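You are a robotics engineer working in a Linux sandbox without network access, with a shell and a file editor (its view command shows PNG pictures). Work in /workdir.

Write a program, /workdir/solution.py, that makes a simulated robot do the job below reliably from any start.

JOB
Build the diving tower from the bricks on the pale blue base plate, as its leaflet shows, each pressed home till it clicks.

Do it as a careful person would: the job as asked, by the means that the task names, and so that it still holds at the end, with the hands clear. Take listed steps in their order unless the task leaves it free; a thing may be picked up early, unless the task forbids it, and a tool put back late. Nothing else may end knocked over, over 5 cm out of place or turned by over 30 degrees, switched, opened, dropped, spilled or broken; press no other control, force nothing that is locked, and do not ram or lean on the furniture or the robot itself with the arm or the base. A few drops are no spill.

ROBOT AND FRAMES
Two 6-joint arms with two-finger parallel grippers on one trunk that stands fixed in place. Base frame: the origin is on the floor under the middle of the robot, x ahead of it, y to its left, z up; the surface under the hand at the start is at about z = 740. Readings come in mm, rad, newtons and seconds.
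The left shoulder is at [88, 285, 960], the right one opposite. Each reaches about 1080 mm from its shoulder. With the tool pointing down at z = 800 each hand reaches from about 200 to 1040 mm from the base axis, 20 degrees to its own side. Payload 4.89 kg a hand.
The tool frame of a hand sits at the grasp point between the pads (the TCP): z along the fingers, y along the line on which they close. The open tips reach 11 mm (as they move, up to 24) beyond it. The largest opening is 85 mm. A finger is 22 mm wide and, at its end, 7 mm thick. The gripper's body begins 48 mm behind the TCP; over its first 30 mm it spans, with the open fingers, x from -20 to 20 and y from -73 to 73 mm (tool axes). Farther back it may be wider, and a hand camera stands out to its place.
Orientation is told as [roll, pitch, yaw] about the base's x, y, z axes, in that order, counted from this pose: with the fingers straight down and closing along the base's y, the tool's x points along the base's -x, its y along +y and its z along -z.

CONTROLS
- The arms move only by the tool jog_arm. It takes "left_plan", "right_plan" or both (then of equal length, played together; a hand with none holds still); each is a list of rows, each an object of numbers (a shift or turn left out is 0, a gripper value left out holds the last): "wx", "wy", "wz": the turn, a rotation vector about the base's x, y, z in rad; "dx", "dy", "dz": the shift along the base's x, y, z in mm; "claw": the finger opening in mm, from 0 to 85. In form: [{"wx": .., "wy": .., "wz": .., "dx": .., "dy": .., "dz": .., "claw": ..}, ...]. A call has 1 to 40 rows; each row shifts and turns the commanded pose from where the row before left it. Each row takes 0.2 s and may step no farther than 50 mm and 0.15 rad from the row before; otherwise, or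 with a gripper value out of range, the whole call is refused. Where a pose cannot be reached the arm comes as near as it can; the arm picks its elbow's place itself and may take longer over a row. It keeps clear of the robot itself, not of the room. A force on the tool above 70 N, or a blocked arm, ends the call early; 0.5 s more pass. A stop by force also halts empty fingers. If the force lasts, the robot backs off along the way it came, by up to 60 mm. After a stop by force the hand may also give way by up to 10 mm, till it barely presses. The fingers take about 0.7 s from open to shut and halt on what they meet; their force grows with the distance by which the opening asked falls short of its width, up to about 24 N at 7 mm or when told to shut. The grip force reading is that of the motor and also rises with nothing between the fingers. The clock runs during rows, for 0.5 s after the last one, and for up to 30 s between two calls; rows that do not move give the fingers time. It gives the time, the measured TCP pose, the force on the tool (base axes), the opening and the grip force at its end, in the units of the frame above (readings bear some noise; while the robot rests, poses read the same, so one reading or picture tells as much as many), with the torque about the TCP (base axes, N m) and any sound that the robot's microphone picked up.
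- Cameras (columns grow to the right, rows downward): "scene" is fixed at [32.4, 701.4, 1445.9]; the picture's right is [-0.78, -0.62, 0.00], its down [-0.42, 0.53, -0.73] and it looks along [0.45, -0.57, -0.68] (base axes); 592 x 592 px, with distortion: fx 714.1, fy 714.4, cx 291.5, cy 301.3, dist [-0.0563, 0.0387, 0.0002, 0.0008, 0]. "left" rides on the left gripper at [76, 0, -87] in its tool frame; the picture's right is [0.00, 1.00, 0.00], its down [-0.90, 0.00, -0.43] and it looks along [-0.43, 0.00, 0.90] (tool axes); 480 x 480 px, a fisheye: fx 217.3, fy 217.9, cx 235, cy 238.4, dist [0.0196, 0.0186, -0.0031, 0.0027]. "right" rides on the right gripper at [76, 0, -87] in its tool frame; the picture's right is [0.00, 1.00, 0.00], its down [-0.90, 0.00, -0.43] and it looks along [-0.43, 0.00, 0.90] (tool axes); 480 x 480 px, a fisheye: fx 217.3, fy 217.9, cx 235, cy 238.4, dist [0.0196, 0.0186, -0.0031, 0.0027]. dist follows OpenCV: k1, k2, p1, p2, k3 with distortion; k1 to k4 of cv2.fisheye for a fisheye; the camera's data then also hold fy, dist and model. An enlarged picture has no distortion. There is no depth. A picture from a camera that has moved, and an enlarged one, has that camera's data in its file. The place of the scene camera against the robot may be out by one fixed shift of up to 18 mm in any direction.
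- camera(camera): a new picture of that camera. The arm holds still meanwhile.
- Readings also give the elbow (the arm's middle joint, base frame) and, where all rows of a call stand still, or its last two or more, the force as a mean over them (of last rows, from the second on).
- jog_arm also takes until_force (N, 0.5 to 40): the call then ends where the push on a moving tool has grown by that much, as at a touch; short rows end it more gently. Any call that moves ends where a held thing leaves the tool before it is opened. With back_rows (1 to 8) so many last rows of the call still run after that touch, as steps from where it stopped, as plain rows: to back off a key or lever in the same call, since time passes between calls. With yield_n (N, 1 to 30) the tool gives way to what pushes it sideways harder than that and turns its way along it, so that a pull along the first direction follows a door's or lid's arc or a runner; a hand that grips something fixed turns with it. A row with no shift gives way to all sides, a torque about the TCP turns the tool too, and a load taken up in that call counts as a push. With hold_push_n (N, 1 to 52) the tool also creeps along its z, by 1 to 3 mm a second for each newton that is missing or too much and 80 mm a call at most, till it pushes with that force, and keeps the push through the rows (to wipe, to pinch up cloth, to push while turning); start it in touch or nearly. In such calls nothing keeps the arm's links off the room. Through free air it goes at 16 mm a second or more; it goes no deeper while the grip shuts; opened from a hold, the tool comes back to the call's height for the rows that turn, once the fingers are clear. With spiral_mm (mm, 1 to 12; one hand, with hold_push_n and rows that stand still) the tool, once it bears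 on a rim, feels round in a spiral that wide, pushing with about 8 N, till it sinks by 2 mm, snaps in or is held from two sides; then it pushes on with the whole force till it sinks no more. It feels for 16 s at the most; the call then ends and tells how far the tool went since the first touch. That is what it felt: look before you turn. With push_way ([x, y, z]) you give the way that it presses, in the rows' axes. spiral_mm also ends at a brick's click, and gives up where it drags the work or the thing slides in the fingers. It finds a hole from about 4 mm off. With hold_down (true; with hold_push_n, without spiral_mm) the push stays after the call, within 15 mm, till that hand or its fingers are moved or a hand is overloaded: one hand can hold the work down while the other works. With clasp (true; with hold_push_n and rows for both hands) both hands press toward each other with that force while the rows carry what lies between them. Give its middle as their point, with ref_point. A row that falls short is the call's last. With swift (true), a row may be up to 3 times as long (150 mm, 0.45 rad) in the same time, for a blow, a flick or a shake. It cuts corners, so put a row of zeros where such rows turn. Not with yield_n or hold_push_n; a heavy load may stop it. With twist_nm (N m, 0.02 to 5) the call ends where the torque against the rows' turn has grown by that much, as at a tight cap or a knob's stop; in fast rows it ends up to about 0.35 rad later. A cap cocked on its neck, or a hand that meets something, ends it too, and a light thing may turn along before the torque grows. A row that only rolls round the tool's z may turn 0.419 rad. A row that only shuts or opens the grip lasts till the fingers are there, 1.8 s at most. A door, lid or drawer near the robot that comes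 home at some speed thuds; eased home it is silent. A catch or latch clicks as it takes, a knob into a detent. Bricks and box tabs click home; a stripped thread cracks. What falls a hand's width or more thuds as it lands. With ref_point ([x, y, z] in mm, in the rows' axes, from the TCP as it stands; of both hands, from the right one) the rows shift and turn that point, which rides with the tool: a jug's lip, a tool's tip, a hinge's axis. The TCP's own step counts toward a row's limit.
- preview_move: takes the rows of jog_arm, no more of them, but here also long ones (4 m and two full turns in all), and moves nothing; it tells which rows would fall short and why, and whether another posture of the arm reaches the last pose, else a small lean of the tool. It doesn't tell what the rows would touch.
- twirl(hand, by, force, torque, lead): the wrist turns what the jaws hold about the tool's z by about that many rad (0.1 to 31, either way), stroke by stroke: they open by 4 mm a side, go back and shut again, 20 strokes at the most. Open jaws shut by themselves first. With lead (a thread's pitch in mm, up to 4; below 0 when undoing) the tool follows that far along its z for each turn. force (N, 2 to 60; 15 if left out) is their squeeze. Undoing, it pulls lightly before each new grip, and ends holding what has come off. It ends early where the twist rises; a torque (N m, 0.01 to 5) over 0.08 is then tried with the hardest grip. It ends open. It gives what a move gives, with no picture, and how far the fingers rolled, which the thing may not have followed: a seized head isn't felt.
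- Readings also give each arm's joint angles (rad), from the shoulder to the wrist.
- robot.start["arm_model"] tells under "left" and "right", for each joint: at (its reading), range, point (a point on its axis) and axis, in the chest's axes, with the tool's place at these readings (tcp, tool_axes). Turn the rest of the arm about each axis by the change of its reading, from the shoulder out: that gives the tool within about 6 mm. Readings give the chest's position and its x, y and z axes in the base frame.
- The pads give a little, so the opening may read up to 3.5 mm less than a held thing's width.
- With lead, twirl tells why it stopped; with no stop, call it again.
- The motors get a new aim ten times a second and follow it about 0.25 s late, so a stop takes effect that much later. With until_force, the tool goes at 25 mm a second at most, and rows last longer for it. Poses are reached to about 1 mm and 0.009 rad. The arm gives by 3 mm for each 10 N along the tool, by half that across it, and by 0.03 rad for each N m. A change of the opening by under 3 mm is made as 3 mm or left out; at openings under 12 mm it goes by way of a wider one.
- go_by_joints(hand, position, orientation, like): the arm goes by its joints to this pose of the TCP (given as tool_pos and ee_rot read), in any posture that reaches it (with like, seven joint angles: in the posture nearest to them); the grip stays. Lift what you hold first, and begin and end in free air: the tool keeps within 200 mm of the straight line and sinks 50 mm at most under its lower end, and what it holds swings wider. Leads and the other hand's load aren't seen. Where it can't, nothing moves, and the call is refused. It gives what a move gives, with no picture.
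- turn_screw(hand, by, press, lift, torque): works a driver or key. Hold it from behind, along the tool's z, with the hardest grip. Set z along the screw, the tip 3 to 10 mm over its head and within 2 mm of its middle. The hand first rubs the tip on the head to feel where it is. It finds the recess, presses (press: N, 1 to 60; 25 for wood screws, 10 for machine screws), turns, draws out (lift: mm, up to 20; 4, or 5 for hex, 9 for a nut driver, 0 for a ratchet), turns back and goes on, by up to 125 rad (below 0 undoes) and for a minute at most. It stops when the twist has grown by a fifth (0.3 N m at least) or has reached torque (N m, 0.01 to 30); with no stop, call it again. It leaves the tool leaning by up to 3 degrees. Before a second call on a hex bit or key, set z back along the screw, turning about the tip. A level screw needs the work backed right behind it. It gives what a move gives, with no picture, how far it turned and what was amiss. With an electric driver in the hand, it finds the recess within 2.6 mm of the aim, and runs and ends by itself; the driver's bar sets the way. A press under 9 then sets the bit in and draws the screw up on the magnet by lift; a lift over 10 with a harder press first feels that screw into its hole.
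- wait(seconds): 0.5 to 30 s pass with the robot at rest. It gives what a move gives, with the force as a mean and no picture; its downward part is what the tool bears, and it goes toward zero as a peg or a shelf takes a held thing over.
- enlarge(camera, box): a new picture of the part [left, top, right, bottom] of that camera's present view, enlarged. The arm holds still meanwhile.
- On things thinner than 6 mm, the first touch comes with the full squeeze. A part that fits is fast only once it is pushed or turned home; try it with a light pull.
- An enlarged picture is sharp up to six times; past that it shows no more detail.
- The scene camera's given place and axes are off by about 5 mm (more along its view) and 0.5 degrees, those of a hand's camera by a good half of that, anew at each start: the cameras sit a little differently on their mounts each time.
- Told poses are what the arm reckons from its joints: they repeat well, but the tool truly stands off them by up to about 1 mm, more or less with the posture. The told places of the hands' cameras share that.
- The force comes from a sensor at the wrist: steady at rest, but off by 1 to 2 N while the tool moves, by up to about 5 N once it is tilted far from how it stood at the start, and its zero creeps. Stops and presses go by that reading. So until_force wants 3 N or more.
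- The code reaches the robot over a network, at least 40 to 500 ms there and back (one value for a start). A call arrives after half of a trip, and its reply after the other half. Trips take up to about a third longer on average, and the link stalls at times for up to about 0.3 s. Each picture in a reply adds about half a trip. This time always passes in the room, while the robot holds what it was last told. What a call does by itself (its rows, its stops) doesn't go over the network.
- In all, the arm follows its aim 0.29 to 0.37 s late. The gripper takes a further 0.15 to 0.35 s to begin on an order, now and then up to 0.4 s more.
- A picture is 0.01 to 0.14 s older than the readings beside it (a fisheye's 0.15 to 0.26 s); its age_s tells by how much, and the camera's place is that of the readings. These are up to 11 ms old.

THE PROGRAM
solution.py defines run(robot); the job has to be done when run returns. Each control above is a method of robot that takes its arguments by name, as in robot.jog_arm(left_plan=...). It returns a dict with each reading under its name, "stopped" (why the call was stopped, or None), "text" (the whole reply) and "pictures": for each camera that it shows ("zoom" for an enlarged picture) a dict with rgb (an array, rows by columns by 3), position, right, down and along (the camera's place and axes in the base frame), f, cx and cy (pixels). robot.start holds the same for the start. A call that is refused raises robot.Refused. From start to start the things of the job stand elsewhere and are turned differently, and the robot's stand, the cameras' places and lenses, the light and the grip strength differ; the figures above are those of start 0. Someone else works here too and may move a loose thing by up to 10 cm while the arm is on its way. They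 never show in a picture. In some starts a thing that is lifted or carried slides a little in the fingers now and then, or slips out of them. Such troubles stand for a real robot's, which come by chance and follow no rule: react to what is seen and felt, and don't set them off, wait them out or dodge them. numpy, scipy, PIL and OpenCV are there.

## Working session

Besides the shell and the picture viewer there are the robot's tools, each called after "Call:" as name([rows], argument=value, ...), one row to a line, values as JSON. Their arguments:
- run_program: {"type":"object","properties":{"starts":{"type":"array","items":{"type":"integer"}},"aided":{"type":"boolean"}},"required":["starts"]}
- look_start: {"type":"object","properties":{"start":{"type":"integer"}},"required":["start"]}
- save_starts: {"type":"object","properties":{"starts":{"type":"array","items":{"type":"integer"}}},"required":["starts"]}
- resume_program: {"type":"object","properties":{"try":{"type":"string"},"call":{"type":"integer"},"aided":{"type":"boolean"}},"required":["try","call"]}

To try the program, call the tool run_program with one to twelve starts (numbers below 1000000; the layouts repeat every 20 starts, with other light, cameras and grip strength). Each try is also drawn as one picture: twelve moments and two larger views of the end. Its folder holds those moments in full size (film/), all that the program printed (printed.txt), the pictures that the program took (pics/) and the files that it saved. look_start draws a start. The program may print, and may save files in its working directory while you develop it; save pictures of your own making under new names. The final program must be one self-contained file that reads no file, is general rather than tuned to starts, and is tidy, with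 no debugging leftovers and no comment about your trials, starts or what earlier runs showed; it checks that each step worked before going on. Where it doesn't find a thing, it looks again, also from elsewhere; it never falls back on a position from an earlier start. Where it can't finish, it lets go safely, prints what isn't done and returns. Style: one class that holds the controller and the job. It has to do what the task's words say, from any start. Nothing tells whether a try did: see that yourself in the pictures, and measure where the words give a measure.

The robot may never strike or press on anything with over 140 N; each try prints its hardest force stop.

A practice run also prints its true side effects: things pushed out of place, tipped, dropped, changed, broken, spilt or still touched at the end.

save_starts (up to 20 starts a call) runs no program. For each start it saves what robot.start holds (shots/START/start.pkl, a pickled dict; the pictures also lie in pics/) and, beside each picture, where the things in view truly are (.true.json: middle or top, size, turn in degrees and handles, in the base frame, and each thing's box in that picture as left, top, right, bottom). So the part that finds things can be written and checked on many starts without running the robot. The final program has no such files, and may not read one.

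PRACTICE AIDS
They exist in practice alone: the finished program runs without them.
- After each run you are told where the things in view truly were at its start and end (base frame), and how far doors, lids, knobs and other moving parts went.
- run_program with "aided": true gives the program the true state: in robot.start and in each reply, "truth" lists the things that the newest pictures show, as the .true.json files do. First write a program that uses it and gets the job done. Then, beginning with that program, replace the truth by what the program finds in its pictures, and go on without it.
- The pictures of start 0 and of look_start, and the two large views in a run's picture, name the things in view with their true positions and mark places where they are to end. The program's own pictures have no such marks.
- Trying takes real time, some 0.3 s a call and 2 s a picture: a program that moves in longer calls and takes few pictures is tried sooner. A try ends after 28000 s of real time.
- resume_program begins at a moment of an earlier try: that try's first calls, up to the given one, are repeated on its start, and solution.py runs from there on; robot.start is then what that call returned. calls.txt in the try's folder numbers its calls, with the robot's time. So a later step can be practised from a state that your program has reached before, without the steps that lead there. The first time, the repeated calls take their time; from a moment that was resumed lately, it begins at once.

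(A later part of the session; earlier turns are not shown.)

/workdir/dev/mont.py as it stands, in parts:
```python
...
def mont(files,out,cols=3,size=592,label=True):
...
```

Call:
run_program(starts=[20,21,22,23,24,25,26,27,28,29], aided=true)

```text
start 20: the program ran to its end; ended at 64 s after 70 calls; force stops 0; side effects: none; picture: runs/007_start20/film.png
truly, at the start (base frame, mm): light blue base plate middle [442.0, 85.0, 751.0], turned 151.0 degrees; white two-by-four brick middle [301.0, 21.0, 758.0], turned -121.0 degrees; red two-by-four brick middle [455.0, 437.0, 752.0], turned 73.0 degrees; white two-by-four brick middle [611.0, 375.0, 752.0], turned 82.0 degrees; yellow two-by-six building plate middle [447.0, 311.0, 751.0], turned -90.0 degrees; red two-by-two sloped brick middle [602.0, 119.0, 756.0], turned 145.0 degrees; red two-by-four brick middle [367.0, -221.0, 758.0], turned 147.0 degrees; yellow two-by-six building plate middle [291.0, -110.0, 751.0], turned -102.0 degrees; orange two-by-three building plate middle [517.0, -226.0, 751.0], turned 92.0 degrees; green two-by-two brick middle [368.0, 221.0, 758.0], turned -180.0 degrees; green two-by-two sloped brick middle [405.0, -122.0, 758.0], turned 46.0 degrees; diving tower leaflet middle [783.0, 61.0, 873.0], turned -90.0 degrees; brick work board middle [440.0, 70.0, 743.0], turned -90.0 degrees; tower staircase middle [575.0, -450.0, 775.0], turned -90.0 degrees
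truly, at the end (base frame, mm): light blue base plate middle [442.0, 85.0, 751.0], turned 151.0 degrees; white two-by-four brick middle [301.0, 21.0, 758.0], turned -121.0 degrees; red two-by-four brick middle [455.0, 437.0, 752.0], turned 73.0 degrees; white two-by-four brick middle [611.0, 375.0, 752.0], turned 82.0 degrees; yellow two-by-six building plate middle [447.0, 311.0, 751.0], turned -90.0 degrees; red two-by-two sloped brick middle [602.0, 119.0, 756.0], turned 145.0 degrees; red two-by-four brick middle [367.0, -221.0, 758.0], turned 147.0 degrees; yellow two-by-six building plate middle [291.0, -110.0, 751.0], turned -102.0 degrees; orange two-by-three building plate middle [517.0, -226.0, 751.0], turned 92.0 degrees; green two-by-two brick middle [368.0, 221.0, 758.0], turned -180.0 degrees; green two-by-two sloped brick middle [405.0, -122.0, 758.0], turned 46.0 degrees; brick work board middle [440.0, 70.0, 743.0], turned -90.0 degrees; diving tower leaflet middle [783.0, 61.0, 873.0], turned -90.0 degrees
real 64.40184998512268

start 21: the program ran to its end; ended at 63 s after 70 calls; force stops 0; side effects: none; picture: runs/007_start21/film.png
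truly, at the start (base frame, mm): light blue base plate middle [451.0, -30.0, 751.0], turned -89.0 degrees; white two-by-four brick middle [445.0, -240.0, 758.0], turned 164.0 degrees; red two-by-four brick middle [418.0, 336.0, 752.0], turned 171.0 degrees; white two-by-four brick middle [516.0, 275.0, 757.0], turned 84.0 degrees; yellow two-by-six building plate middle [341.0, 56.0, 751.0], turned -122.0 degrees; red two-by-two sloped brick middle [556.0, -1.0, 758.0], turned -15.0 degrees; red two-by-four brick middle [311.0, -251.0, 758.0], turned 9.0 degrees; yellow two-by-six building plate middle [284.0, -150.0, 750.0], turned -109.0 degrees; orange two-by-three building plate middle [558.0, -279.0, 751.0], turned 175.0 degrees; green two-by-two brick middle [463.0, 177.0, 758.0], turned -47.0 degrees; green two-by-two sloped brick middle [506.0, -401.0, 752.0], turned 33.0 degrees; tower staircase middle [575.0, -550.0, 775.0], turned -90.0 degrees; water chute middle [738.0, -617.0, 788.0], turned -90.0 degrees; beaded lane line middle [675.0, -625.0, 763.0], turned -90.0 degrees; diving tower leaflet middle [767.0, 28.0, 873.0], turned -78.0 degrees; wooden parts holder middle [710.0, -625.0, 784.0], turned -90.0 degrees
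truly, at the end (base frame, mm): light blue base plate middle [451.0, -30.0, 751.0], turned -89.0 degrees; white two-by-four brick middle [445.0, -240.0, 758.0], turned 164.0 degrees; red two-by-four brick middle [418.0, 336.0, 752.0], turned 171.0 degrees; white two-by-four brick middle [516.0, 275.0, 757.0], turned 84.0 degrees; yellow two-by-six building plate middle [341.0, 56.0, 751.0], turned -122.0 degrees; red two-by-two sloped brick middle [556.0, -1.0, 758.0], turned -15.0 degrees; red two-by-four brick middle [311.0, -251.0, 758.0], turned 9.0 degrees; yellow two-by-six building plate middle [284.0, -150.0, 750.0], turned -109.0 degrees; orange two-by-three building plate middle [558.0, -279.0, 751.0], turned 175.0 degrees; green two-by-two brick middle [463.0, 177.0, 758.0], turned -47.0 degrees; green two-by-two sloped brick middle [506.0, -401.0, 752.0], turned 33.0 degrees; brick work board middle [440.0, -30.0, 743.0], turned -90.0 degrees; diving tower leaflet middle [767.0, 28.0, 873.0], turned -78.0 degrees
real 64.09666895866394

start 22: the program ran to its end; ended at 71 s after 70 calls; force stops 0; side effects: none; picture: runs/007_start22/film.png
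truly, at the start (base frame, mm): light blue base plate middle [488.0, 156.0, 751.0], turned 177.0 degrees; white two-by-four brick middle [334.0, 124.0, 756.0], turned -42.0 degrees; red two-by-four brick middle [550.0, 380.0, 758.0], turned -106.0 degrees; white two-by-four brick middle [652.0, 128.0, 758.0], turned -49.0 degrees; yellow two-by-six building plate middle [555.0, 272.0, 751.0], turned 28.0 degrees; red two-by-two sloped brick middle [606.0, 364.0, 758.0], turned 17.0 degrees; red two-by-four brick middle [572.0, -237.0, 752.0], turned 7.0 degrees; yellow two-by-six building plate middle [394.0, -66.0, 751.0], turned -92.0 degrees; orange two-by-three building plate middle [598.0, -78.0, 751.0], turned 24.0 degrees; green two-by-two brick middle [431.0, 328.0, 758.0], turned -82.0 degrees; green two-by-two sloped brick middle [334.0, -103.0, 758.0], turned 31.0 degrees; tower staircase middle [625.0, -400.0, 775.0], turned -90.0 degrees; brick work board middle [503.0, 133.0, 743.0], turned -94.0 degrees; diving tower leaflet middle [828.0, 60.0, 873.0], turned -82.0 degrees; slide tower middle [625.0, -480.0, 781.0], turned -90.0 degrees; beaded lane line middle [725.0, -475.0, 763.0], turned -90.0 degrees
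truly, at the end (base frame, mm): light blue base plate middle [488.0, 156.0, 751.0], turned 177.0 degrees; white two-by-four brick middle [334.0, 124.0, 756.0], turned -42.0 degrees; red two-by-four brick middle [550.0, 380.0, 758.0], turned -106.0 degrees; white two-by-four brick middle [652.0, 128.0, 758.0], turned -49.0 degrees; yellow two-by-six building plate middle [555.0, 272.0, 751.0], turned 28.0 degrees; red two-by-two sloped brick middle [606.0, 364.0, 758.0], turned 17.0 degrees; red two-by-four brick middle [572.0, -237.0, 752.0], turned 7.0 degrees; yellow two-by-six building plate middle [394.0, -66.0, 751.0], turned -92.0 degrees; orange two-by-three building plate middle [598.0, -78.0, 751.0], turned 24.0 degrees; green two-by-two brick middle [431.0, 328.0, 758.0], turned -82.0 degrees; green two-by-two sloped brick middle [334.0, -103.0, 758.0], turned 31.0 degrees; brick work board middle [503.0, 133.0, 743.0], turned -94.0 degrees; diving tower leaflet middle [828.0, 60.0, 873.0], turned -82.0 degrees
real 65.17544460296631

start 23: the program ran to its end; ended at 69 s after 67 calls; force stops 0; side effects: none; picture: runs/007_start23/film.png
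truly, at the start (base frame, mm): light blue base plate middle [489.0, 123.0, 751.0], turned -91.0 degrees; white two-by-four brick middle [369.0, -33.0, 758.0], turned 159.0 degrees; red two-by-four brick middle [426.0, 416.0, 758.0], turned 143.0 degrees; white two-by-four brick middle [641.0, 378.0, 757.0], turned 84.0 degrees; yellow two-by-six building plate middle [550.0, 394.0, 751.0], turned 15.0 degrees; red two-by-two sloped brick middle [619.0, 69.0, 758.0], turned 100.0 degrees; red two-by-four brick middle [576.0, -197.0, 756.0], turned -135.0 degrees; yellow two-by-six building plate middle [341.0, 208.0, 751.0], turned 107.0 degrees; orange two-by-three building plate middle [664.0, 248.0, 745.0], turned -161.0 degrees; green two-by-two brick middle [318.0, 354.0, 755.0], turned -109.0 degrees; green two-by-two sloped brick middle [357.0, -133.0, 758.0], turned 162.0 degrees; diving tower leaflet middle [828.0, 35.0, 873.0], turned -91.0 degrees; brick work board middle [478.0, 123.0, 743.0], turned -92.0 degrees; tower staircase middle [625.0, -400.0, 775.0], turned -90.0 degrees; slide tower middle [625.0, -480.0, 781.0], turned -90.0 degrees
truly, at the end (base frame, mm): light blue base plate middle [489.0, 123.0, 751.0], turned -91.0 degrees; white two-by-four brick middle [369.0, -33.0, 758.0], turned 159.0 degrees; red two-by-four brick middle [426.0, 416.0, 758.0], turned 143.0 degrees; white two-by-four brick middle [641.0, 378.0, 757.0], turned 84.0 degrees; yellow two-by-six building plate middle [550.0, 394.0, 751.0], turned 15.0 degrees; red two-by-two sloped brick middle [619.0, 69.0, 758.0], turned 100.0 degrees; red two-by-four brick middle [576.0, -197.0, 756.0], turned -135.0 degrees; yellow two-by-six building plate middle [341.0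, 208.0, 751.0], turned 107.0 degrees; orange two-by-three building plate middle [664.0, 248.0, 745.0], turned -161.0 degrees; green two-by-two brick middle [318.0, 354.0, 755.0], turned -109.0 degrees; green two-by-two sloped brick middle [357.0, -133.0, 758.0], turned 162.0 degrees; brick work board middle [478.0, 123.0, 743.0], turned -92.0 degrees; diving tower leaflet middle [828.0, 35.0, 873.0], turned -91.0 degrees
real 64.39704251289368

start 24: the program ran to its end; ended at 72 s after 70 calls; force stops 0; side effects: none; picture: runs/007_start24/film.png
truly, at the start (base frame, mm): light blue base plate middle [500.0, 23.0, 751.0], turned -89.0 degrees; white two-by-four brick middle [506.0, -129.0, 758.0], turned -27.0 degrees; red two-by-four brick middle [378.0, 322.0, 758.0], turned 96.0 degrees; white two-by-four brick middle [636.0, 246.0, 758.0], turned 80.0 degrees; yellow two-by-six building plate middle [430.0, 353.0, 749.0], turned -92.0 degrees; red two-by-two sloped brick middle [598.0, 49.0, 758.0], turned 124.0 degrees; red two-by-four brick middle [478.0, -216.0, 758.0], turned -4.0 degrees; yellow two-by-six building plate middle [337.0, 86.0, 751.0], turned -23.0 degrees; orange two-by-three building plate middle [640.0, -158.0, 751.0], turned 151.0 degrees; green two-by-two brick middle [387.0, 200.0, 758.0], turned 101.0 degrees; green two-by-two sloped brick middle [480.0, -318.0, 752.0], turned -4.0 degrees; diving tower leaflet middle [830.0, 106.0, 873.0], turned -78.0 degrees; brick work board middle [489.0, 23.0, 743.0], turned -90.0 degrees; tower staircase middle [625.0, -500.0, 775.0], turned -90.0 degrees
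truly, at the end (base frame, mm): light blue base plate middle [500.0, 23.0, 751.0], turned -89.0 degrees; white two-by-four brick middle [506.0, -129.0, 758.0], turned -27.0 degrees; red two-by-four brick middle [378.0, 322.0, 758.0], turned 96.0 degrees; white two-by-four brick middle [636.0, 246.0, 758.0], turned 80.0 degrees; yellow two-by-six building plate middle [430.0, 353.0, 749.0], turned -92.0 degrees; red two-by-two sloped brick middle [598.0, 49.0, 758.0], turned 124.0 degrees; red two-by-four brick middle [478.0, -216.0, 758.0], turned -4.0 degrees; yellow two-by-six building plate middle [337.0, 86.0, 751.0], turned -23.0 degrees; orange two-by-three building plate middle [640.0, -158.0, 751.0], turned 151.0 degrees; green two-by-two brick middle [387.0, 200.0, 758.0], turned 101.0 degrees; green two-by-two sloped brick middle [480.0, -318.0, 752.0], turned -4.0 degrees; brick work board middle [489.0, 23.0, 743.0], turned -90.0 degrees; diving tower leaflet middle [830.0, 106.0, 873.0], turned -78.0 degrees
real 66.72990465164185

start 25: the program ran to its end; ended at 77 s after 65 calls; force stops 0; side effects: none; picture: runs/007_start25/film.png
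truly, at the start (base frame, mm): light blue base plate middle [376.0, 171.0, 751.0], turned -176.0 degrees; white two-by-four brick middle [362.0, -134.0, 758.0], turned 139.0 degrees; red two-by-four brick middle [279.0, 307.0, 758.0], turned -121.0 degrees; white two-by-four brick middle [551.0, 197.0, 756.0], turned 11.0 degrees; yellow two-by-six building plate middle [248.0, 175.0, 751.0], turned 90.0 degrees; red two-by-two sloped brick middle [499.0, 127.0, 758.0], turned 54.0 degrees; red two-by-four brick middle [218.0, 9.0, 755.0], turned -105.0 degrees; yellow two-by-six building plate middle [338.0, -264.0, 748.0], turned 148.0 degrees; orange two-by-three building plate middle [503.0, -166.0, 751.0], turned 94.0 degrees; green two-by-two brick middle [357.0, 427.0, 752.0], turned -106.0 degrees; green two-by-two sloped brick middle [222.0, -108.0, 755.0], turned 61.0 degrees; diving tower leaflet middle [724.0, 60.0, 873.0], turned -83.0 degrees; brick work board middle [390.0, 70.0, 743.0], turned -90.0 degrees; tower staircase middle [525.0, -450.0, 775.0], turned -90.0 degrees
truly, at the end (base frame, mm): light blue base plate middle [376.0, 171.0, 751.0], turned -176.0 degrees; white two-by-four brick middle [362.0, -134.0, 758.0], turned 139.0 degrees; red two-by-four brick middle [279.0, 307.0, 758.0], turned -121.0 degrees; white two-by-four brick middle [551.0, 197.0, 756.0], turned 11.0 degrees; yellow two-by-six building plate middle [248.0, 175.0, 751.0], turned 90.0 degrees; red two-by-two sloped brick middle [499.0, 127.0, 758.0], turned 54.0 degrees; red two-by-four brick middle [218.0, 9.0, 755.0], turned -105.0 degrees; yellow two-by-six building plate middle [338.0, -264.0, 748.0], turned 148.0 degrees; orange two-by-three building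 plate middle [503.0, -166.0, 751.0], turned 94.0 degrees; green two-by-two brick middle [357.0, 427.0, 752.0], turned -106.0 degrees; green two-by-two sloped brick middle [222.0, -108.0, 755.0], turned 61.0 degrees; brick work board middle [390.0, 70.0, 743.0], turned -90.0 degrees; diving tower leaflet middle [724.0, 60.0, 873.0], turned -83.0 degrees
real 66.24870538711548

start 26: the program ran to its end; ended at 75 s after 67 calls; force stops 0; side effects: none; picture: runs/007_start26/film.png
truly, at the start (base frame, mm): light blue base plate middle [414.0, 117.0, 751.0], turned 63.0 degrees; white two-by-four brick middle [277.0, 154.0, 758.0], turned 15.0 degrees; red two-by-four brick middle [312.0, 311.0, 758.0], turned -36.0 degrees; white two-by-four brick middle [574.0, 214.0, 757.0], turned 168.0 degrees; yellow two-by-six building plate middle [387.0, 436.0, 745.0], turned 174.0 degrees; red two-by-two sloped brick middle [549.0, 377.0, 758.0], turned -137.0 degrees; red two-by-four brick middle [284.0, 51.0, 758.0], turned 53.0 degrees; yellow two-by-six building plate middle [302.0, -136.0, 751.0], turned 71.0 degrees; orange two-by-three building plate middle [587.0, 78.0, 749.0], turned 46.0 degrees; green two-by-two brick middle [444.0, 280.0, 758.0], turned -45.0 degrees; green two-by-two sloped brick middle [362.0, -214.0, 758.0], turned -81.0 degrees; diving tower leaflet middle [740.0, -12.0, 873.0], turned -90.0 degrees; brick work board middle [423.0, 84.0, 743.0], turned -88.0 degrees
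truly, at the end (base frame, mm): light blue base plate middle [414.0, 117.0, 751.0], turned 63.0 degrees; white two-by-four brick middle [277.0, 154.0, 758.0], turned 15.0 degrees; red two-by-four brick middle [312.0, 311.0, 758.0], turned -36.0 degrees; white two-by-four brick middle [574.0, 214.0, 757.0], turned 168.0 degrees; yellow two-by-six building plate middle [387.0, 436.0, 745.0], turned 174.0 degrees; red two-by-two sloped brick middle [549.0, 377.0, 758.0], turned -137.0 degrees; red two-by-four brick middle [284.0, 51.0, 758.0], turned 53.0 degrees; yellow two-by-six building plate middle [302.0, -136.0, 751.0], turned 71.0 degrees; orange two-by-three building plate middle [587.0, 78.0, 749.0], turned 46.0 degrees; green two-by-two brick middle [444.0, 280.0, 758.0], turned -45.0 degrees; green two-by-two sloped brick middle [362.0, -214.0, 758.0], turned -81.0 degrees; brick work board middle [423.0, 84.0, 743.0], turned -88.0 degrees; diving tower leaflet middle [740.0, -12.0, 873.0], turned -90.0 degrees
real 68.53303146362305

start 27: the program ran to its end; ended at 75 s after 70 calls; force stops 0; side effects: none; picture: runs/007_start27/film.png
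truly, at the start (base frame, mm): light blue base plate middle [541.0, 81.0, 751.0], turned -99.0 degrees; white two-by-four brick middle [419.0, -46.0, 758.0], turned 53.0 degrees; red two-by-four brick middle [382.0, 201.0, 756.0], turned 102.0 degrees; white two-by-four brick middle [660.0, 75.0, 758.0], turned -3.0 degrees; yellow two-by-six building plate middle [394.0, 59.0, 751.0], turned -4.0 degrees; red two-by-two sloped brick middle [715.0, 233.0, 752.0], turned -73.0 degrees; red two-by-four brick middle [539.0, -106.0, 758.0], turned 49.0 degrees; yellow two-by-six building plate middle [423.0, -207.0, 751.0], turned -146.0 degrees; orange two-by-three building plate middle [641.0, -193.0, 751.0], turned -129.0 degrees; green two-by-two brick middle [568.0, 377.0, 752.0], turned -82.0 degrees; green two-by-two sloped brick middle [483.0, -288.0, 756.0], turned 18.0 degrees; tower staircase middle [675.0, -500.0, 775.0], turned -90.0 degrees; slide tower middle [675.0, -580.0, 781.0], turned -90.0 degrees; water chute middle [838.0, -567.0, 788.0], turned -90.0 degrees; beaded lane line middle [775.0, -575.0, 763.0], turned -90.0 degrees; wooden parts holder middle [810.0, -575.0, 784.0], turned -90.0 degrees
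truly, at the end (base frame, mm): light blue base plate middle [541.0, 81.0, 751.0], turned -99.0 degrees; white two-by-four brick middle [419.0, -46.0, 758.0], turned 53.0 degrees; red two-by-four brick middle [382.0, 201.0, 756.0], turned 102.0 degrees; white two-by-four brick middle [660.0, 75.0, 758.0], turned -3.0 degrees; yellow two-by-six building plate middle [394.0, 59.0, 751.0], turned -4.0 degrees; red two-by-two sloped brick middle [715.0, 233.0, 752.0], turned -73.0 degrees; red two-by-four brick middle [539.0, -106.0, 758.0], turned 49.0 degrees; yellow two-by-six building plate middle [423.0, -207.0, 751.0], turned -146.0 degrees; orange two-by-three building plate middle [641.0, -193.0, 751.0], turned -129.0 degrees; green two-by-two brick middle [568.0, 377.0, 752.0], turned -82.0 degrees; green two-by-two sloped brick middle [483.0, -288.0, 756.0], turned 18.0 degrees; brick work board middle [540.0, 20.0, 743.0], turned -90.0 degrees; diving tower leaflet middle [871.0, -29.0, 873.0], turned -78.0 degrees
real 69.63639235496521

start 28: the program ran to its end; ended at 66 s after 64 calls; force stops 0; side effects: none; picture: runs/007_start28/film.png
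truly, at the start (base frame, mm): light blue base plate middle [396.0, -22.0, 751.0], turned -104.0 degrees; white two-by-four brick middle [259.0, -89.0, 758.0], turned -10.0 degrees; red two-by-four brick middle [328.0, 282.0, 752.0], turned -161.0 degrees; white two-by-four brick middle [519.0, 133.0, 758.0], turned -88.0 degrees; yellow two-by-six building plate middle [270.0, -11.0, 751.0], turned -42.0 degrees; red two-by-two sloped brick middle [485.0, 231.0, 757.0], turned -121.0 degrees; red two-by-four brick middle [430.0, -192.0, 758.0], turned 83.0 degrees; yellow two-by-six building plate middle [260.0, -204.0, 751.0], turned -141.0 degrees; orange two-by-three building plate middle [544.0, -289.0, 750.0], turned 155.0 degrees; green two-by-two brick middle [354.0, 140.0, 758.0], turned -145.0 degrees; green two-by-two sloped brick middle [341.0, -319.0, 758.0], turned 137.0 degrees; tower staircase middle [525.0, -600.0, 775.0], turned -90.0 degrees; diving tower leaflet middle [705.0, -186.0, 873.0], turned -96.0 degrees; water chute middle [688.0, -667.0, 788.0], turned -90.0 degrees; beaded lane line middle [625.0, -675.0, 763.0], turned -90.0 degrees; wooden parts holder middle [660.0, -675.0, 784.0], turned -90.0 degrees
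truly, at the end (base frame, mm): light blue base plate middle [396.0, -22.0, 751.0], turned -104.0 degrees; white two-by-four brick middle [259.0, -89.0, 758.0], turned -10.0 degrees; red two-by-four brick middle [328.0, 282.0, 752.0], turned -161.0 degrees; white two-by-four brick middle [519.0, 133.0, 758.0], turned -88.0 degrees; yellow two-by-six building plate middle [270.0, -11.0, 751.0], turned -42.0 degrees; red two-by-two sloped brick middle [485.0, 231.0, 757.0], turned -121.0 degrees; red two-by-four brick middle [430.0, -192.0, 758.0], turned 83.0 degrees; yellow two-by-six building plate middle [260.0, -204.0, 751.0], turned -141.0 degrees; orange two-by-three building plate middle [544.0, -289.0, 750.0], turned 155.0 degrees; green two-by-two brick middle [354.0, 140.0, 758.0], turned -145.0 degrees; green two-by-two sloped brick middle [341.0, -319.0, 758.0], turned 137.0 degrees; brick work board middle [386.0, -74.0, 743.0], turned -90.0 degrees; diving tower leaflet middle [705.0, -186.0, 873.0], turned -96.0 degrees
real 63.40259599685669

start 29: the program ran to its end; ended at 93 s after 64 calls; force stops 0; side effects: none; picture: runs/007_start29/film.png
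truly, at the start (base frame, mm): light blue base plate middle [720.0, 173.0, 751.0], turned 20.0 degrees; white two-by-four brick middle [582.0, -86.0, 756.0], turned -112.0 degrees; red two-by-four brick middle [611.0, 2.0, 758.0], turned 85.0 degrees; white two-by-four brick middle [878.0, 108.0, 758.0], turned -75.0 degrees; yellow two-by-six building plate middle [607.0, 377.0, 745.0], turned 114.0 degrees; red two-by-two sloped brick middle [884.0, 325.0, 758.0], turned 35.0 degrees; red two-by-four brick middle [830.0, -353.0, 752.0], turned 122.0 degrees; yellow two-by-six building plate middle [591.0, 168.0, 751.0], turned -94.0 degrees; orange two-by-three building plate middle [904.0, -173.0, 749.0], turned 84.0 degrees; green two-by-two brick middle [810.0, 387.0, 752.0], turned 94.0 degrees; green two-by-two sloped brick middle [579.0, -200.0, 755.0], turned 11.0 degrees; brick work board middle [741.0, 29.0, 743.0], turned -89.0 degrees
truly, at the end (base frame, mm): light blue base plate middle [720.0, 173.0, 751.0], turned 20.0 degrees; white two-by-four brick middle [582.0, -86.0, 756.0], turned -112.0 degrees; red two-by-four brick middle [611.0, 2.0, 758.0], turned 85.0 degrees; white two-by-four brick middle [878.0, 108.0, 758.0], turned -75.0 degrees; yellow two-by-six building plate middle [607.0, 377.0, 745.0], turned 114.0 degrees; red two-by-two sloped brick middle [884.0, 325.0, 758.0], turned 35.0 degrees; red two-by-four brick middle [830.0, -353.0, 752.0], turned 122.0 degrees; yellow two-by-six building plate middle [591.0, 168.0, 751.0], turned -94.0 degrees; orange two-by-three building plate middle [904.0, -173.0, 749.0], turned 84.0 degrees; green two-by-two brick middle [810.0, 387.0, 752.0], turned 94.0 degrees; green two-by-two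 sloped brick middle [579.0, -200.0, 755.0], turned 11.0 degrees; brick work board middle [741.0, 29.0, 743.0], turned -89.0 degrees
real 75.35203075408936
```

```bash
cd /workdir; for d in $(ls -d runs/* | tail -10); do echo $d; cut -c1-500 $d/printed.txt; ls -la $d/*.pkl; done; df -h /workdir
```

```text
runs/007_start20
real 64.40184998512268
-rw-r--r-- 1 agent agent 34694039 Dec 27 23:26 runs/007_start20/data.pkl
runs/007_start21
real 64.09666895866394
-rw-r--r-- 1 agent agent 34694551 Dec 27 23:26 runs/007_start21/data.pkl
runs/007_start22
real 65.17544460296631
-rw-r--r-- 1 agent agent 34694661 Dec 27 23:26 runs/007_start22/data.pkl
runs/007_start23
real 64.39704251289368
-rw-r--r-- 1 agent agent 33305939 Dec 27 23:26 runs/007_start23/data.pkl
runs/007_start24
real 66.72990465164185
-rw-r--r-- 1 agent agent 34694962 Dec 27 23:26 runs/007_start24/data.pkl
runs/007_start25
real 66.24870538711548
-rw-r--r-- 1 agent agent 32614665 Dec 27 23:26 runs/007_start25/data.pkl
runs/007_start26
real 68.53303146362305
-rw-r--r-- 1 agent agent 33306383 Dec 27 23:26 runs/007_start26/data.pkl
runs/007_start27
real 69.63639235496521
-rw-r--r-- 1 agent agent 34694365 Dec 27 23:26 runs/007_start27/data.pkl
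runs/007_start28
real 63.40259599685669
-rw-r--r-- 1 agent agent 31918336 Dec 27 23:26 runs/007_start28/data.pkl
runs/007_start29
real 75.35203075408936
-rw-r--r-- 1 agent agent 32611104 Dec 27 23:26 runs/007_start29/data.pkl
Filesystem      Size  Used Avail Use% Mounted on
/dev/vda        252G  2.0G   80G   3% /
```

```bash
cd /workdir/dev; cat > data.py <<'E'
import pickle,glob,cv2,numpy as np
def load(s):
    return pickle.load(open(sorted(glob.glob(f'/workdir/runs/*_start{s}/data.pkl'))[0],'rb'))
E
python3 - <<'E'
from data import *; from mont import mont
ims=[]
for s in (26,):
    D=load(s)
    ims+=[d['pic']['rgb'][...,::-1].copy() for d in D if d['tag'] in('tile',)]
for s in range(20,30):
    D=load(s)
    ims+=[d['pic']['rgb'][...,::-1].copy() for d in D if d['tag']=='near' and 'white' in d['thing']['name']][:1]
    ims+=[d['pic']['rgb'][...,::-1].copy() for d in D if d['tag']=='near' and 'slope' in d['thing']['name']][s%2:s%2+1]
mont(ims[:28],'m.png',7,280)
E
```

```text
(no output)
```

View /workdir/dev/m.png

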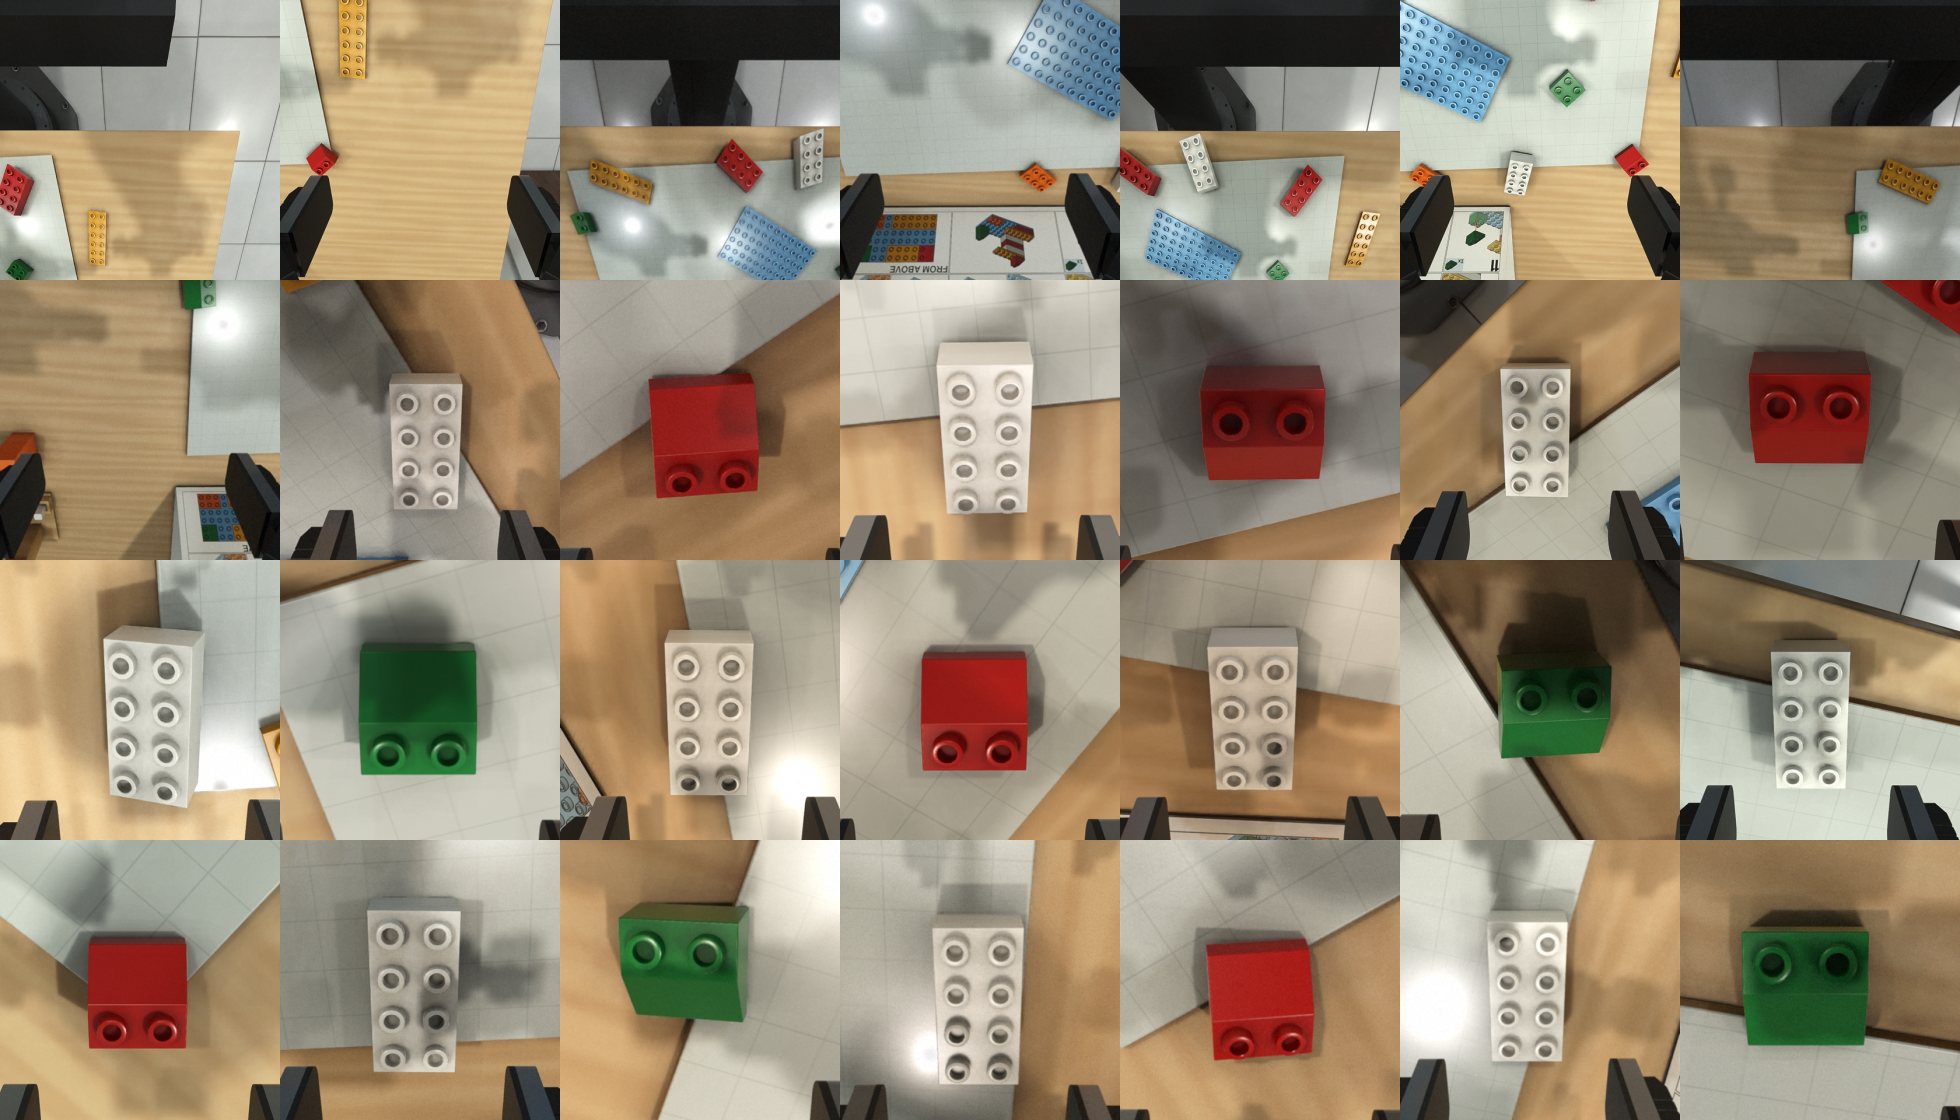

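```bash
cd /workdir/dev; cat > vis.py <<'E'
import numpy as np, cv2
from scipy.spatial.transform import Rotation
PITCH=16.0
G=dict(gap=0.1,stud=4.4,rin=3.0,rout=4.7,lip=3.4,ridge=0.0)
KINDS={'base':(10,6,6.4,False),'2x4':(4,2,19.2,False),'2x6':(6,2,6.4,False),'2x3':(3,2,6.4,False),'2x2':(2,2,19.2,False),'slope':(2,2,19.2,True)}
def kind(name):
    for k,v in (('base','base'),('slope','slope'),('four','2x4'),('six','2x6'),('three','2x3'),('two-by-two','2x2')):
        if k in name: return v
def frame(p=(0,0,0),w=(0,0,0)):
    T=np.eye(4); T[:3,:3]=Rotation.from_rotvec(w).as_matrix(); T[:3,3]=p; return T
def apply(T,X): return np.asarray(X,float)@T[:3,:3].T+T[:3,3]
def shape(k,G=G):
    nx,ny,h,slope=KINDS[k]
    a,b=nx*8-G['gap'],ny*8-G['gap']
    prof=[(-a,0),(a,0),(a,G['lip']),(G['ridge'],h),(-a,h)] if slope else [(-a,0),(a,0),(a,h),(-a,h)]
    prof=np.array(prof,float); d=np.roll(prof,-1,0)-prof
    nrm=np.c_[d[:,1],np.zeros(len(d)),-d[:,0]]; nrm/=np.linalg.norm(nrm,axis=1)[:,None]
    P,T,N1,N2,C=[],[],[],[],[]
    def seg(p,q,n1,n2,c):
        p,q=np.array(p,float),np.array(q,float); L=np.linalg.norm(q-p); n=max(1,int(L/1.5))
        for t in (np.arange(n)+.5)/n: P.append(p+t*(q-p));T.append((q-p)/L);N1.append(n1);N2.append(n2);C.append(c)
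    for i,(x,z) in enumerate(prof):
        seg((x,-b,z),(x,b,z),nrm[i],nrm[i-1],10+i)
        x2,z2=prof[(i+1)%len(prof)]
        for s in(-1,1): seg((x,s*b,z),(x2,s*b,z2),nrm[i],(0,s,0),20+i)
    S=np.array([((i-(nx-1)/2)*16,(j-(ny-1)/2)*16,h+G['stud']) for i in range(1 if slope else nx) for j in range(ny)])
    for s in S:
        for c,r,n in((0,G['rin'],14),(1,G['rout'],18)):
            for t in np.arange(n)*2*np.pi/n:
                P.append(s+[r*np.cos(t),r*np.sin(t),0]);T.append((-np.sin(t),np.cos(t),0));N1.append((0,0,1));N2.append((0,0,1));C.append(c)
    return dict(P=np.array(P),T=np.array(T),N1=np.array(N1,float),N2=np.array(N2,float),C=np.array(C),S=S,h=h)
def project(pic,X):
    R=np.array([pic['right'],pic['down'],pic['along']]); c=(X-pic['position'])@R.T
    if pic.get('model')=='fisheye':
        r=np.hypot(c[...,0],c[...,1]); t=np.arctan2(r,c[...,2]); k=pic['dist']
        s=t*(1+k[0]*t**2+k[1]*t**4+k[2]*t**6+k[3]*t**8)/np.maximum(r,1e-9)
    else: s=1/np.maximum(c[...,2],1e-6)
    return np.stack([pic['f']*s*c[...,0]+pic['cx'],pic.get('fy',pic['f'])*s*c[...,1]+pic['cy']],-1)
def prep(pic):
    if 'gx' not in pic:
        im=np.log(cv2.GaussianBlur(pic['rgb'].astype(np.float32),(0,0),1.0)+25)
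        pic['gx']=cv2.Sobel(im,-1,1,0,scale=1/8); pic['gy']=cv2.Sobel(im,-1,0,1,scale=1/8)
        pic['noise']=float(np.median(np.sqrt((pic['gx']**2).sum(-1))))
def visible(pic,m,T):
    eye=apply(np.linalg.inv(T),pic['position']); V=eye-m['P']; V/=np.linalg.norm(V,axis=1)[:,None]
    ok=np.maximum((V*m['N1']).sum(1),(V*m['N2']).sum(1))>0.05
    body=np.where(m['C']>1)[0]
    for dz in(0,1.5,3):
        t=(m['S'][0,2]-dz-m['P'][body,2])/V[body,2]
        Q=m['P'][body,:2]+t[:,None]*V[body,:2]
        ok[body[(np.linalg.norm(Q[:,None]-m['S'][None,:,:2],axis=2).min(1)<5.2)&(t>0)]]=False
    return ok
def measure(pic,m,T,sig,ok):
    X=apply(T,m['P'][ok]); u=project(pic,X); t=project(pic,X+m['T'][ok]@T[:3,:3].T*0.1)-u
    t/=np.linalg.norm(t,axis=1)[:,None]; n=np.c_[-t[:,1],t[:,0]]
    k=int(np.ceil(2.5*sig))+2; o=np.arange(-k,k+1.)
    q=(u[:,None]+o[None,:,None]*n[:,None]).astype(np.float32)
    gx=cv2.remap(pic['gx'],q,None,cv2.INTER_LINEAR); gy=cv2.remap(pic['gy'],q,None,cv2.INTER_LINEAR)
    gn=((gx*n[:,None,:1]+gy*n[:,None,1:])**2).sum(-1); gt=((gx*t[:,None,:1]+gy*t[:,None,1:])**2).sum(-1)
    g=np.sqrt(gn); q2=np.clip(gn-2*gt,0,None)/(gn+(2.5*pic['noise'])**2)
    pk=(g[:,1:-1]>=g[:,:-2])&(g[:,1:-1]>g[:,2:])
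    sc=pk*q2[:,1:-1]*np.sqrt(g[:,1:-1])*np.exp(-.5*(o[1:-1]/sig)**2)
    j=sc.argmax(1)+1; i=np.arange(len(j)); a,b,c=g[i,j-1],g[i,j],g[i,j+1]
    d=o[j]+np.clip(.5*(a-c)/np.minimum(a-2*b+c,-1e-9),-.5,.5)
    return X,u,n,d,q2[i,j]*(sc[i,j-1]>0)
def fit(pic,m,T,sigs=(2,2,1.5,1.2,1,.7,.5,.4,.3,.3),prior=(20,20,20,.3,.3,.5),full=False):
    prep(pic); T=T.copy(); T0=T.copy(); W=1/np.array(prior)**2
    for sig in sigs:
        c=apply(T,(0,0,m['h'])); ppm=pic['f']/((c-pic['position'])@pic['along'])
        s=max(sig*ppm,1.0); ok=visible(pic,m,T)
        X,u,n,d,w=measure(pic,m,T,s*1.5,ok)
        Jp=np.stack([((project(pic,X+e*.1)-u)*n).sum(1)*10 for e in np.eye(3)],1)
        J=np.c_[Jp,np.cross(X-c,Jp)]
        off=np.r_[c-apply(T0,(0,0,m['h'])),Rotation.from_matrix(T[:3,:3]@T0[:3,:3].T).as_rotvec()]
        x=np.zeros(6)
        for it in range(4):
            r=d-J@x; ww=w/(1+(r/(s*(1,.7,.5,.5)[it]))**2)**2/(3*s)**2
            x=np.linalg.solve((J.T*ww)@J+np.diag(W),(J.T*ww)@d-W*off)
        T=frame(c+x[:3],x[3:])@frame(-c)@T
    r=d-J@x
    score=float((w*np.exp(-.5*(r/max(.3*ppm,.8))**2)).mean())
    if full: return T,score,dict(r=r/ppm,w=w,C=m['C'][ok],u=u,n=n,d=d,ok=ok,J=J,ppm=ppm,X=X)
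    return T,score
def draw(pic,m,T,k=2):
    im=cv2.resize(pic['rgb'][...,::-1],None,fx=k,fy=k,interpolation=cv2.INTER_CUBIC)
    for u in project(pic,apply(T,m['P'][visible(pic,m,T)])):
        cv2.circle(im,tuple(np.round(((u+.5)*k-.5)*16).astype(int)),16,(255,0,255),-1,cv2.LINE_AA,4)
    return im
def truepose(t):
    return frame(t['centre'],(0,0,np.radians(t['yaw'])))@frame((0,0,-t['size'][2]/2))
def search(pic,m,T0):
    best=None
    for dx in(-3,0,3):
        for dy in(-3,0,3):
            r=fit(pic,m,frame((dx,dy,0))@T0,sigs=(2,1.5,1,.7,.5))
            if best is None or r[1]>best[1]: best=r
    return fit(pic,m,best[0],sigs=(.5,.4,.3,.3),full=True)
E
python3 - <<'E'
from data import *; from vis import *; from mont import mont
import time
ims=[];M={k:shape(k) for k in KINDS}
for s in (20,23):
    for d in load(s):
        if d['tag'] in('near','plate'):
            t=d['thing']; m=M[kind(t['name'])]; t0=time.time()
            T,sc,I=search(d['pic'],m,truepose(t))
            print(t['name'][:22].ljust(22),d['hand'][0],np.round(apply(T,(0,0,t['size'][2]/2))-t['centre'],1),'tilt',t['tilt'],round(np.degrees(np.arccos(T[2,2])),1),'sc %.2f ppm %.1f t %.2f'%(sc,I['ppm'],time.time()-t0))
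            if s==23: ims.append(draw(d['pic'],m,T))
mont([ims[i] for i in (0,1,2,3,4,5)],'m.png',3,640)
E
```

```text
white two-by-four bric l [ 1.2  3.  -1. ] tilt 0 0.5 sc 0.86 ppm 3.7 t 0.12
red two-by-two sloped  l [ 2.6 -1.4 -1.7] tilt 11 11.8 sc 0.76 ppm 5.7 t 0.08
green two-by-two brick l [ 3.   1.3 -0.8] tilt 0 0.2 sc 0.84 ppm 7.5 t 0.11
yellow two-by-six buil l [-0.1 -2.3  0.1] tilt 0 0.6 sc 0.77 ppm 3.3 t 0.13
white two-by-four bric l [ 0.3  3.3 -0.6] tilt 0 0.3 sc 0.87 ppm 4.6 t 0.12
red two-by-four brick  l [-0.   3.2 -1. ] tilt 0 0.7 sc 0.82 ppm 4.1 t 0.11
light blue base plate  l [ 1.2 -1.6  1. ] tilt 0 0.2 sc 0.74 ppm 2.1 t 0.44
light blue base plate  l [0.4 2.9 1. ] tilt 0 0.1 sc 0.80 ppm 2.1 t 0.43
orange two-by-three bu r [ 1.  -0.7 -1.7] tilt 0 0.9 sc 0.86 ppm 5.7 t 0.10
red two-by-four brick  r [ 1.  -0.6 -3.1] tilt 0 0.4 sc 0.80 ppm 3.6 t 0.10
green two-by-two slope r [ 0.6  0.6 -2.9] tilt 0 3.2 sc 0.78 ppm 5.6 t 0.08
yellow two-by-six buil r [ 0.3 -0.7 -2.1] tilt 0 0.6 sc 0.72 ppm 3.1 t 0.12
light blue base plate  r [ 0.8  0.1 -0.9] tilt 0 0.3 sc 0.79 ppm 2.1 t 0.44
light blue base plate  r [-0.4 -1.1 -1.1] tilt 0 0.3 sc 0.74 ppm 2.1 t 0.43
red two-by-two sloped  l [ 0.5 -2.1 -0. ] tilt 0 1.5 sc 0.83 ppm 6.9 t 0.08
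yellow two-by-six buil l [ 0.6 -2.5 -0.2] tilt 0 0.9 sc 0.76 ppm 2.9 t 0.13
orange two-by-three bu l [1.3 1.2 0.2] tilt 0 0.5 sc 0.88 ppm 4.8 t 0.09
white two-by-four bric l [-0.5  2.7 -0.7] tilt 18 17.1 sc 0.89 ppm 4.7 t 0.11
yellow two-by-six buil l [ 1.7  0.9 -0.4] tilt 0 1.4 sc 0.77 ppm 3.0 t 0.11
red two-by-four brick  l [ 2.3 -1.6 -1.6] tilt 0 0.9 sc 0.83 ppm 3.6 t 0.10
light blue base plate  l [ 0.8 -1.1  1.1] tilt 0 0.5 sc 0.71 ppm 2.1 t 0.40
light blue base plate  l [0.2 2.3 0.9] tilt 0 0.3 sc 0.74 ppm 2.1 t 0.39
red two-by-four brick  r [ 2.4 -1.3 -0.2] tilt 7 7.9 sc 0.78 ppm 3.6 t 0.10
green two-by-two slope r [-0.6 -2.2 -0.5] tilt 0 0.5 sc 0.81 ppm 6.4 t 0.08
white two-by-four bric r [-0.8 -2.5  0.5] tilt 0 0.6 sc 0.84 ppm 4.0 t 0.10
light blue base plate  r [-3.4  0.2  2. ] tilt 0 0.1 sc 0.74 ppm 2.1 t 0.40
light blue base plate  r [ 2.2 -0.4  1.8] tilt 0 0.2 sc 0.67 ppm 2.1 t 0.40
```

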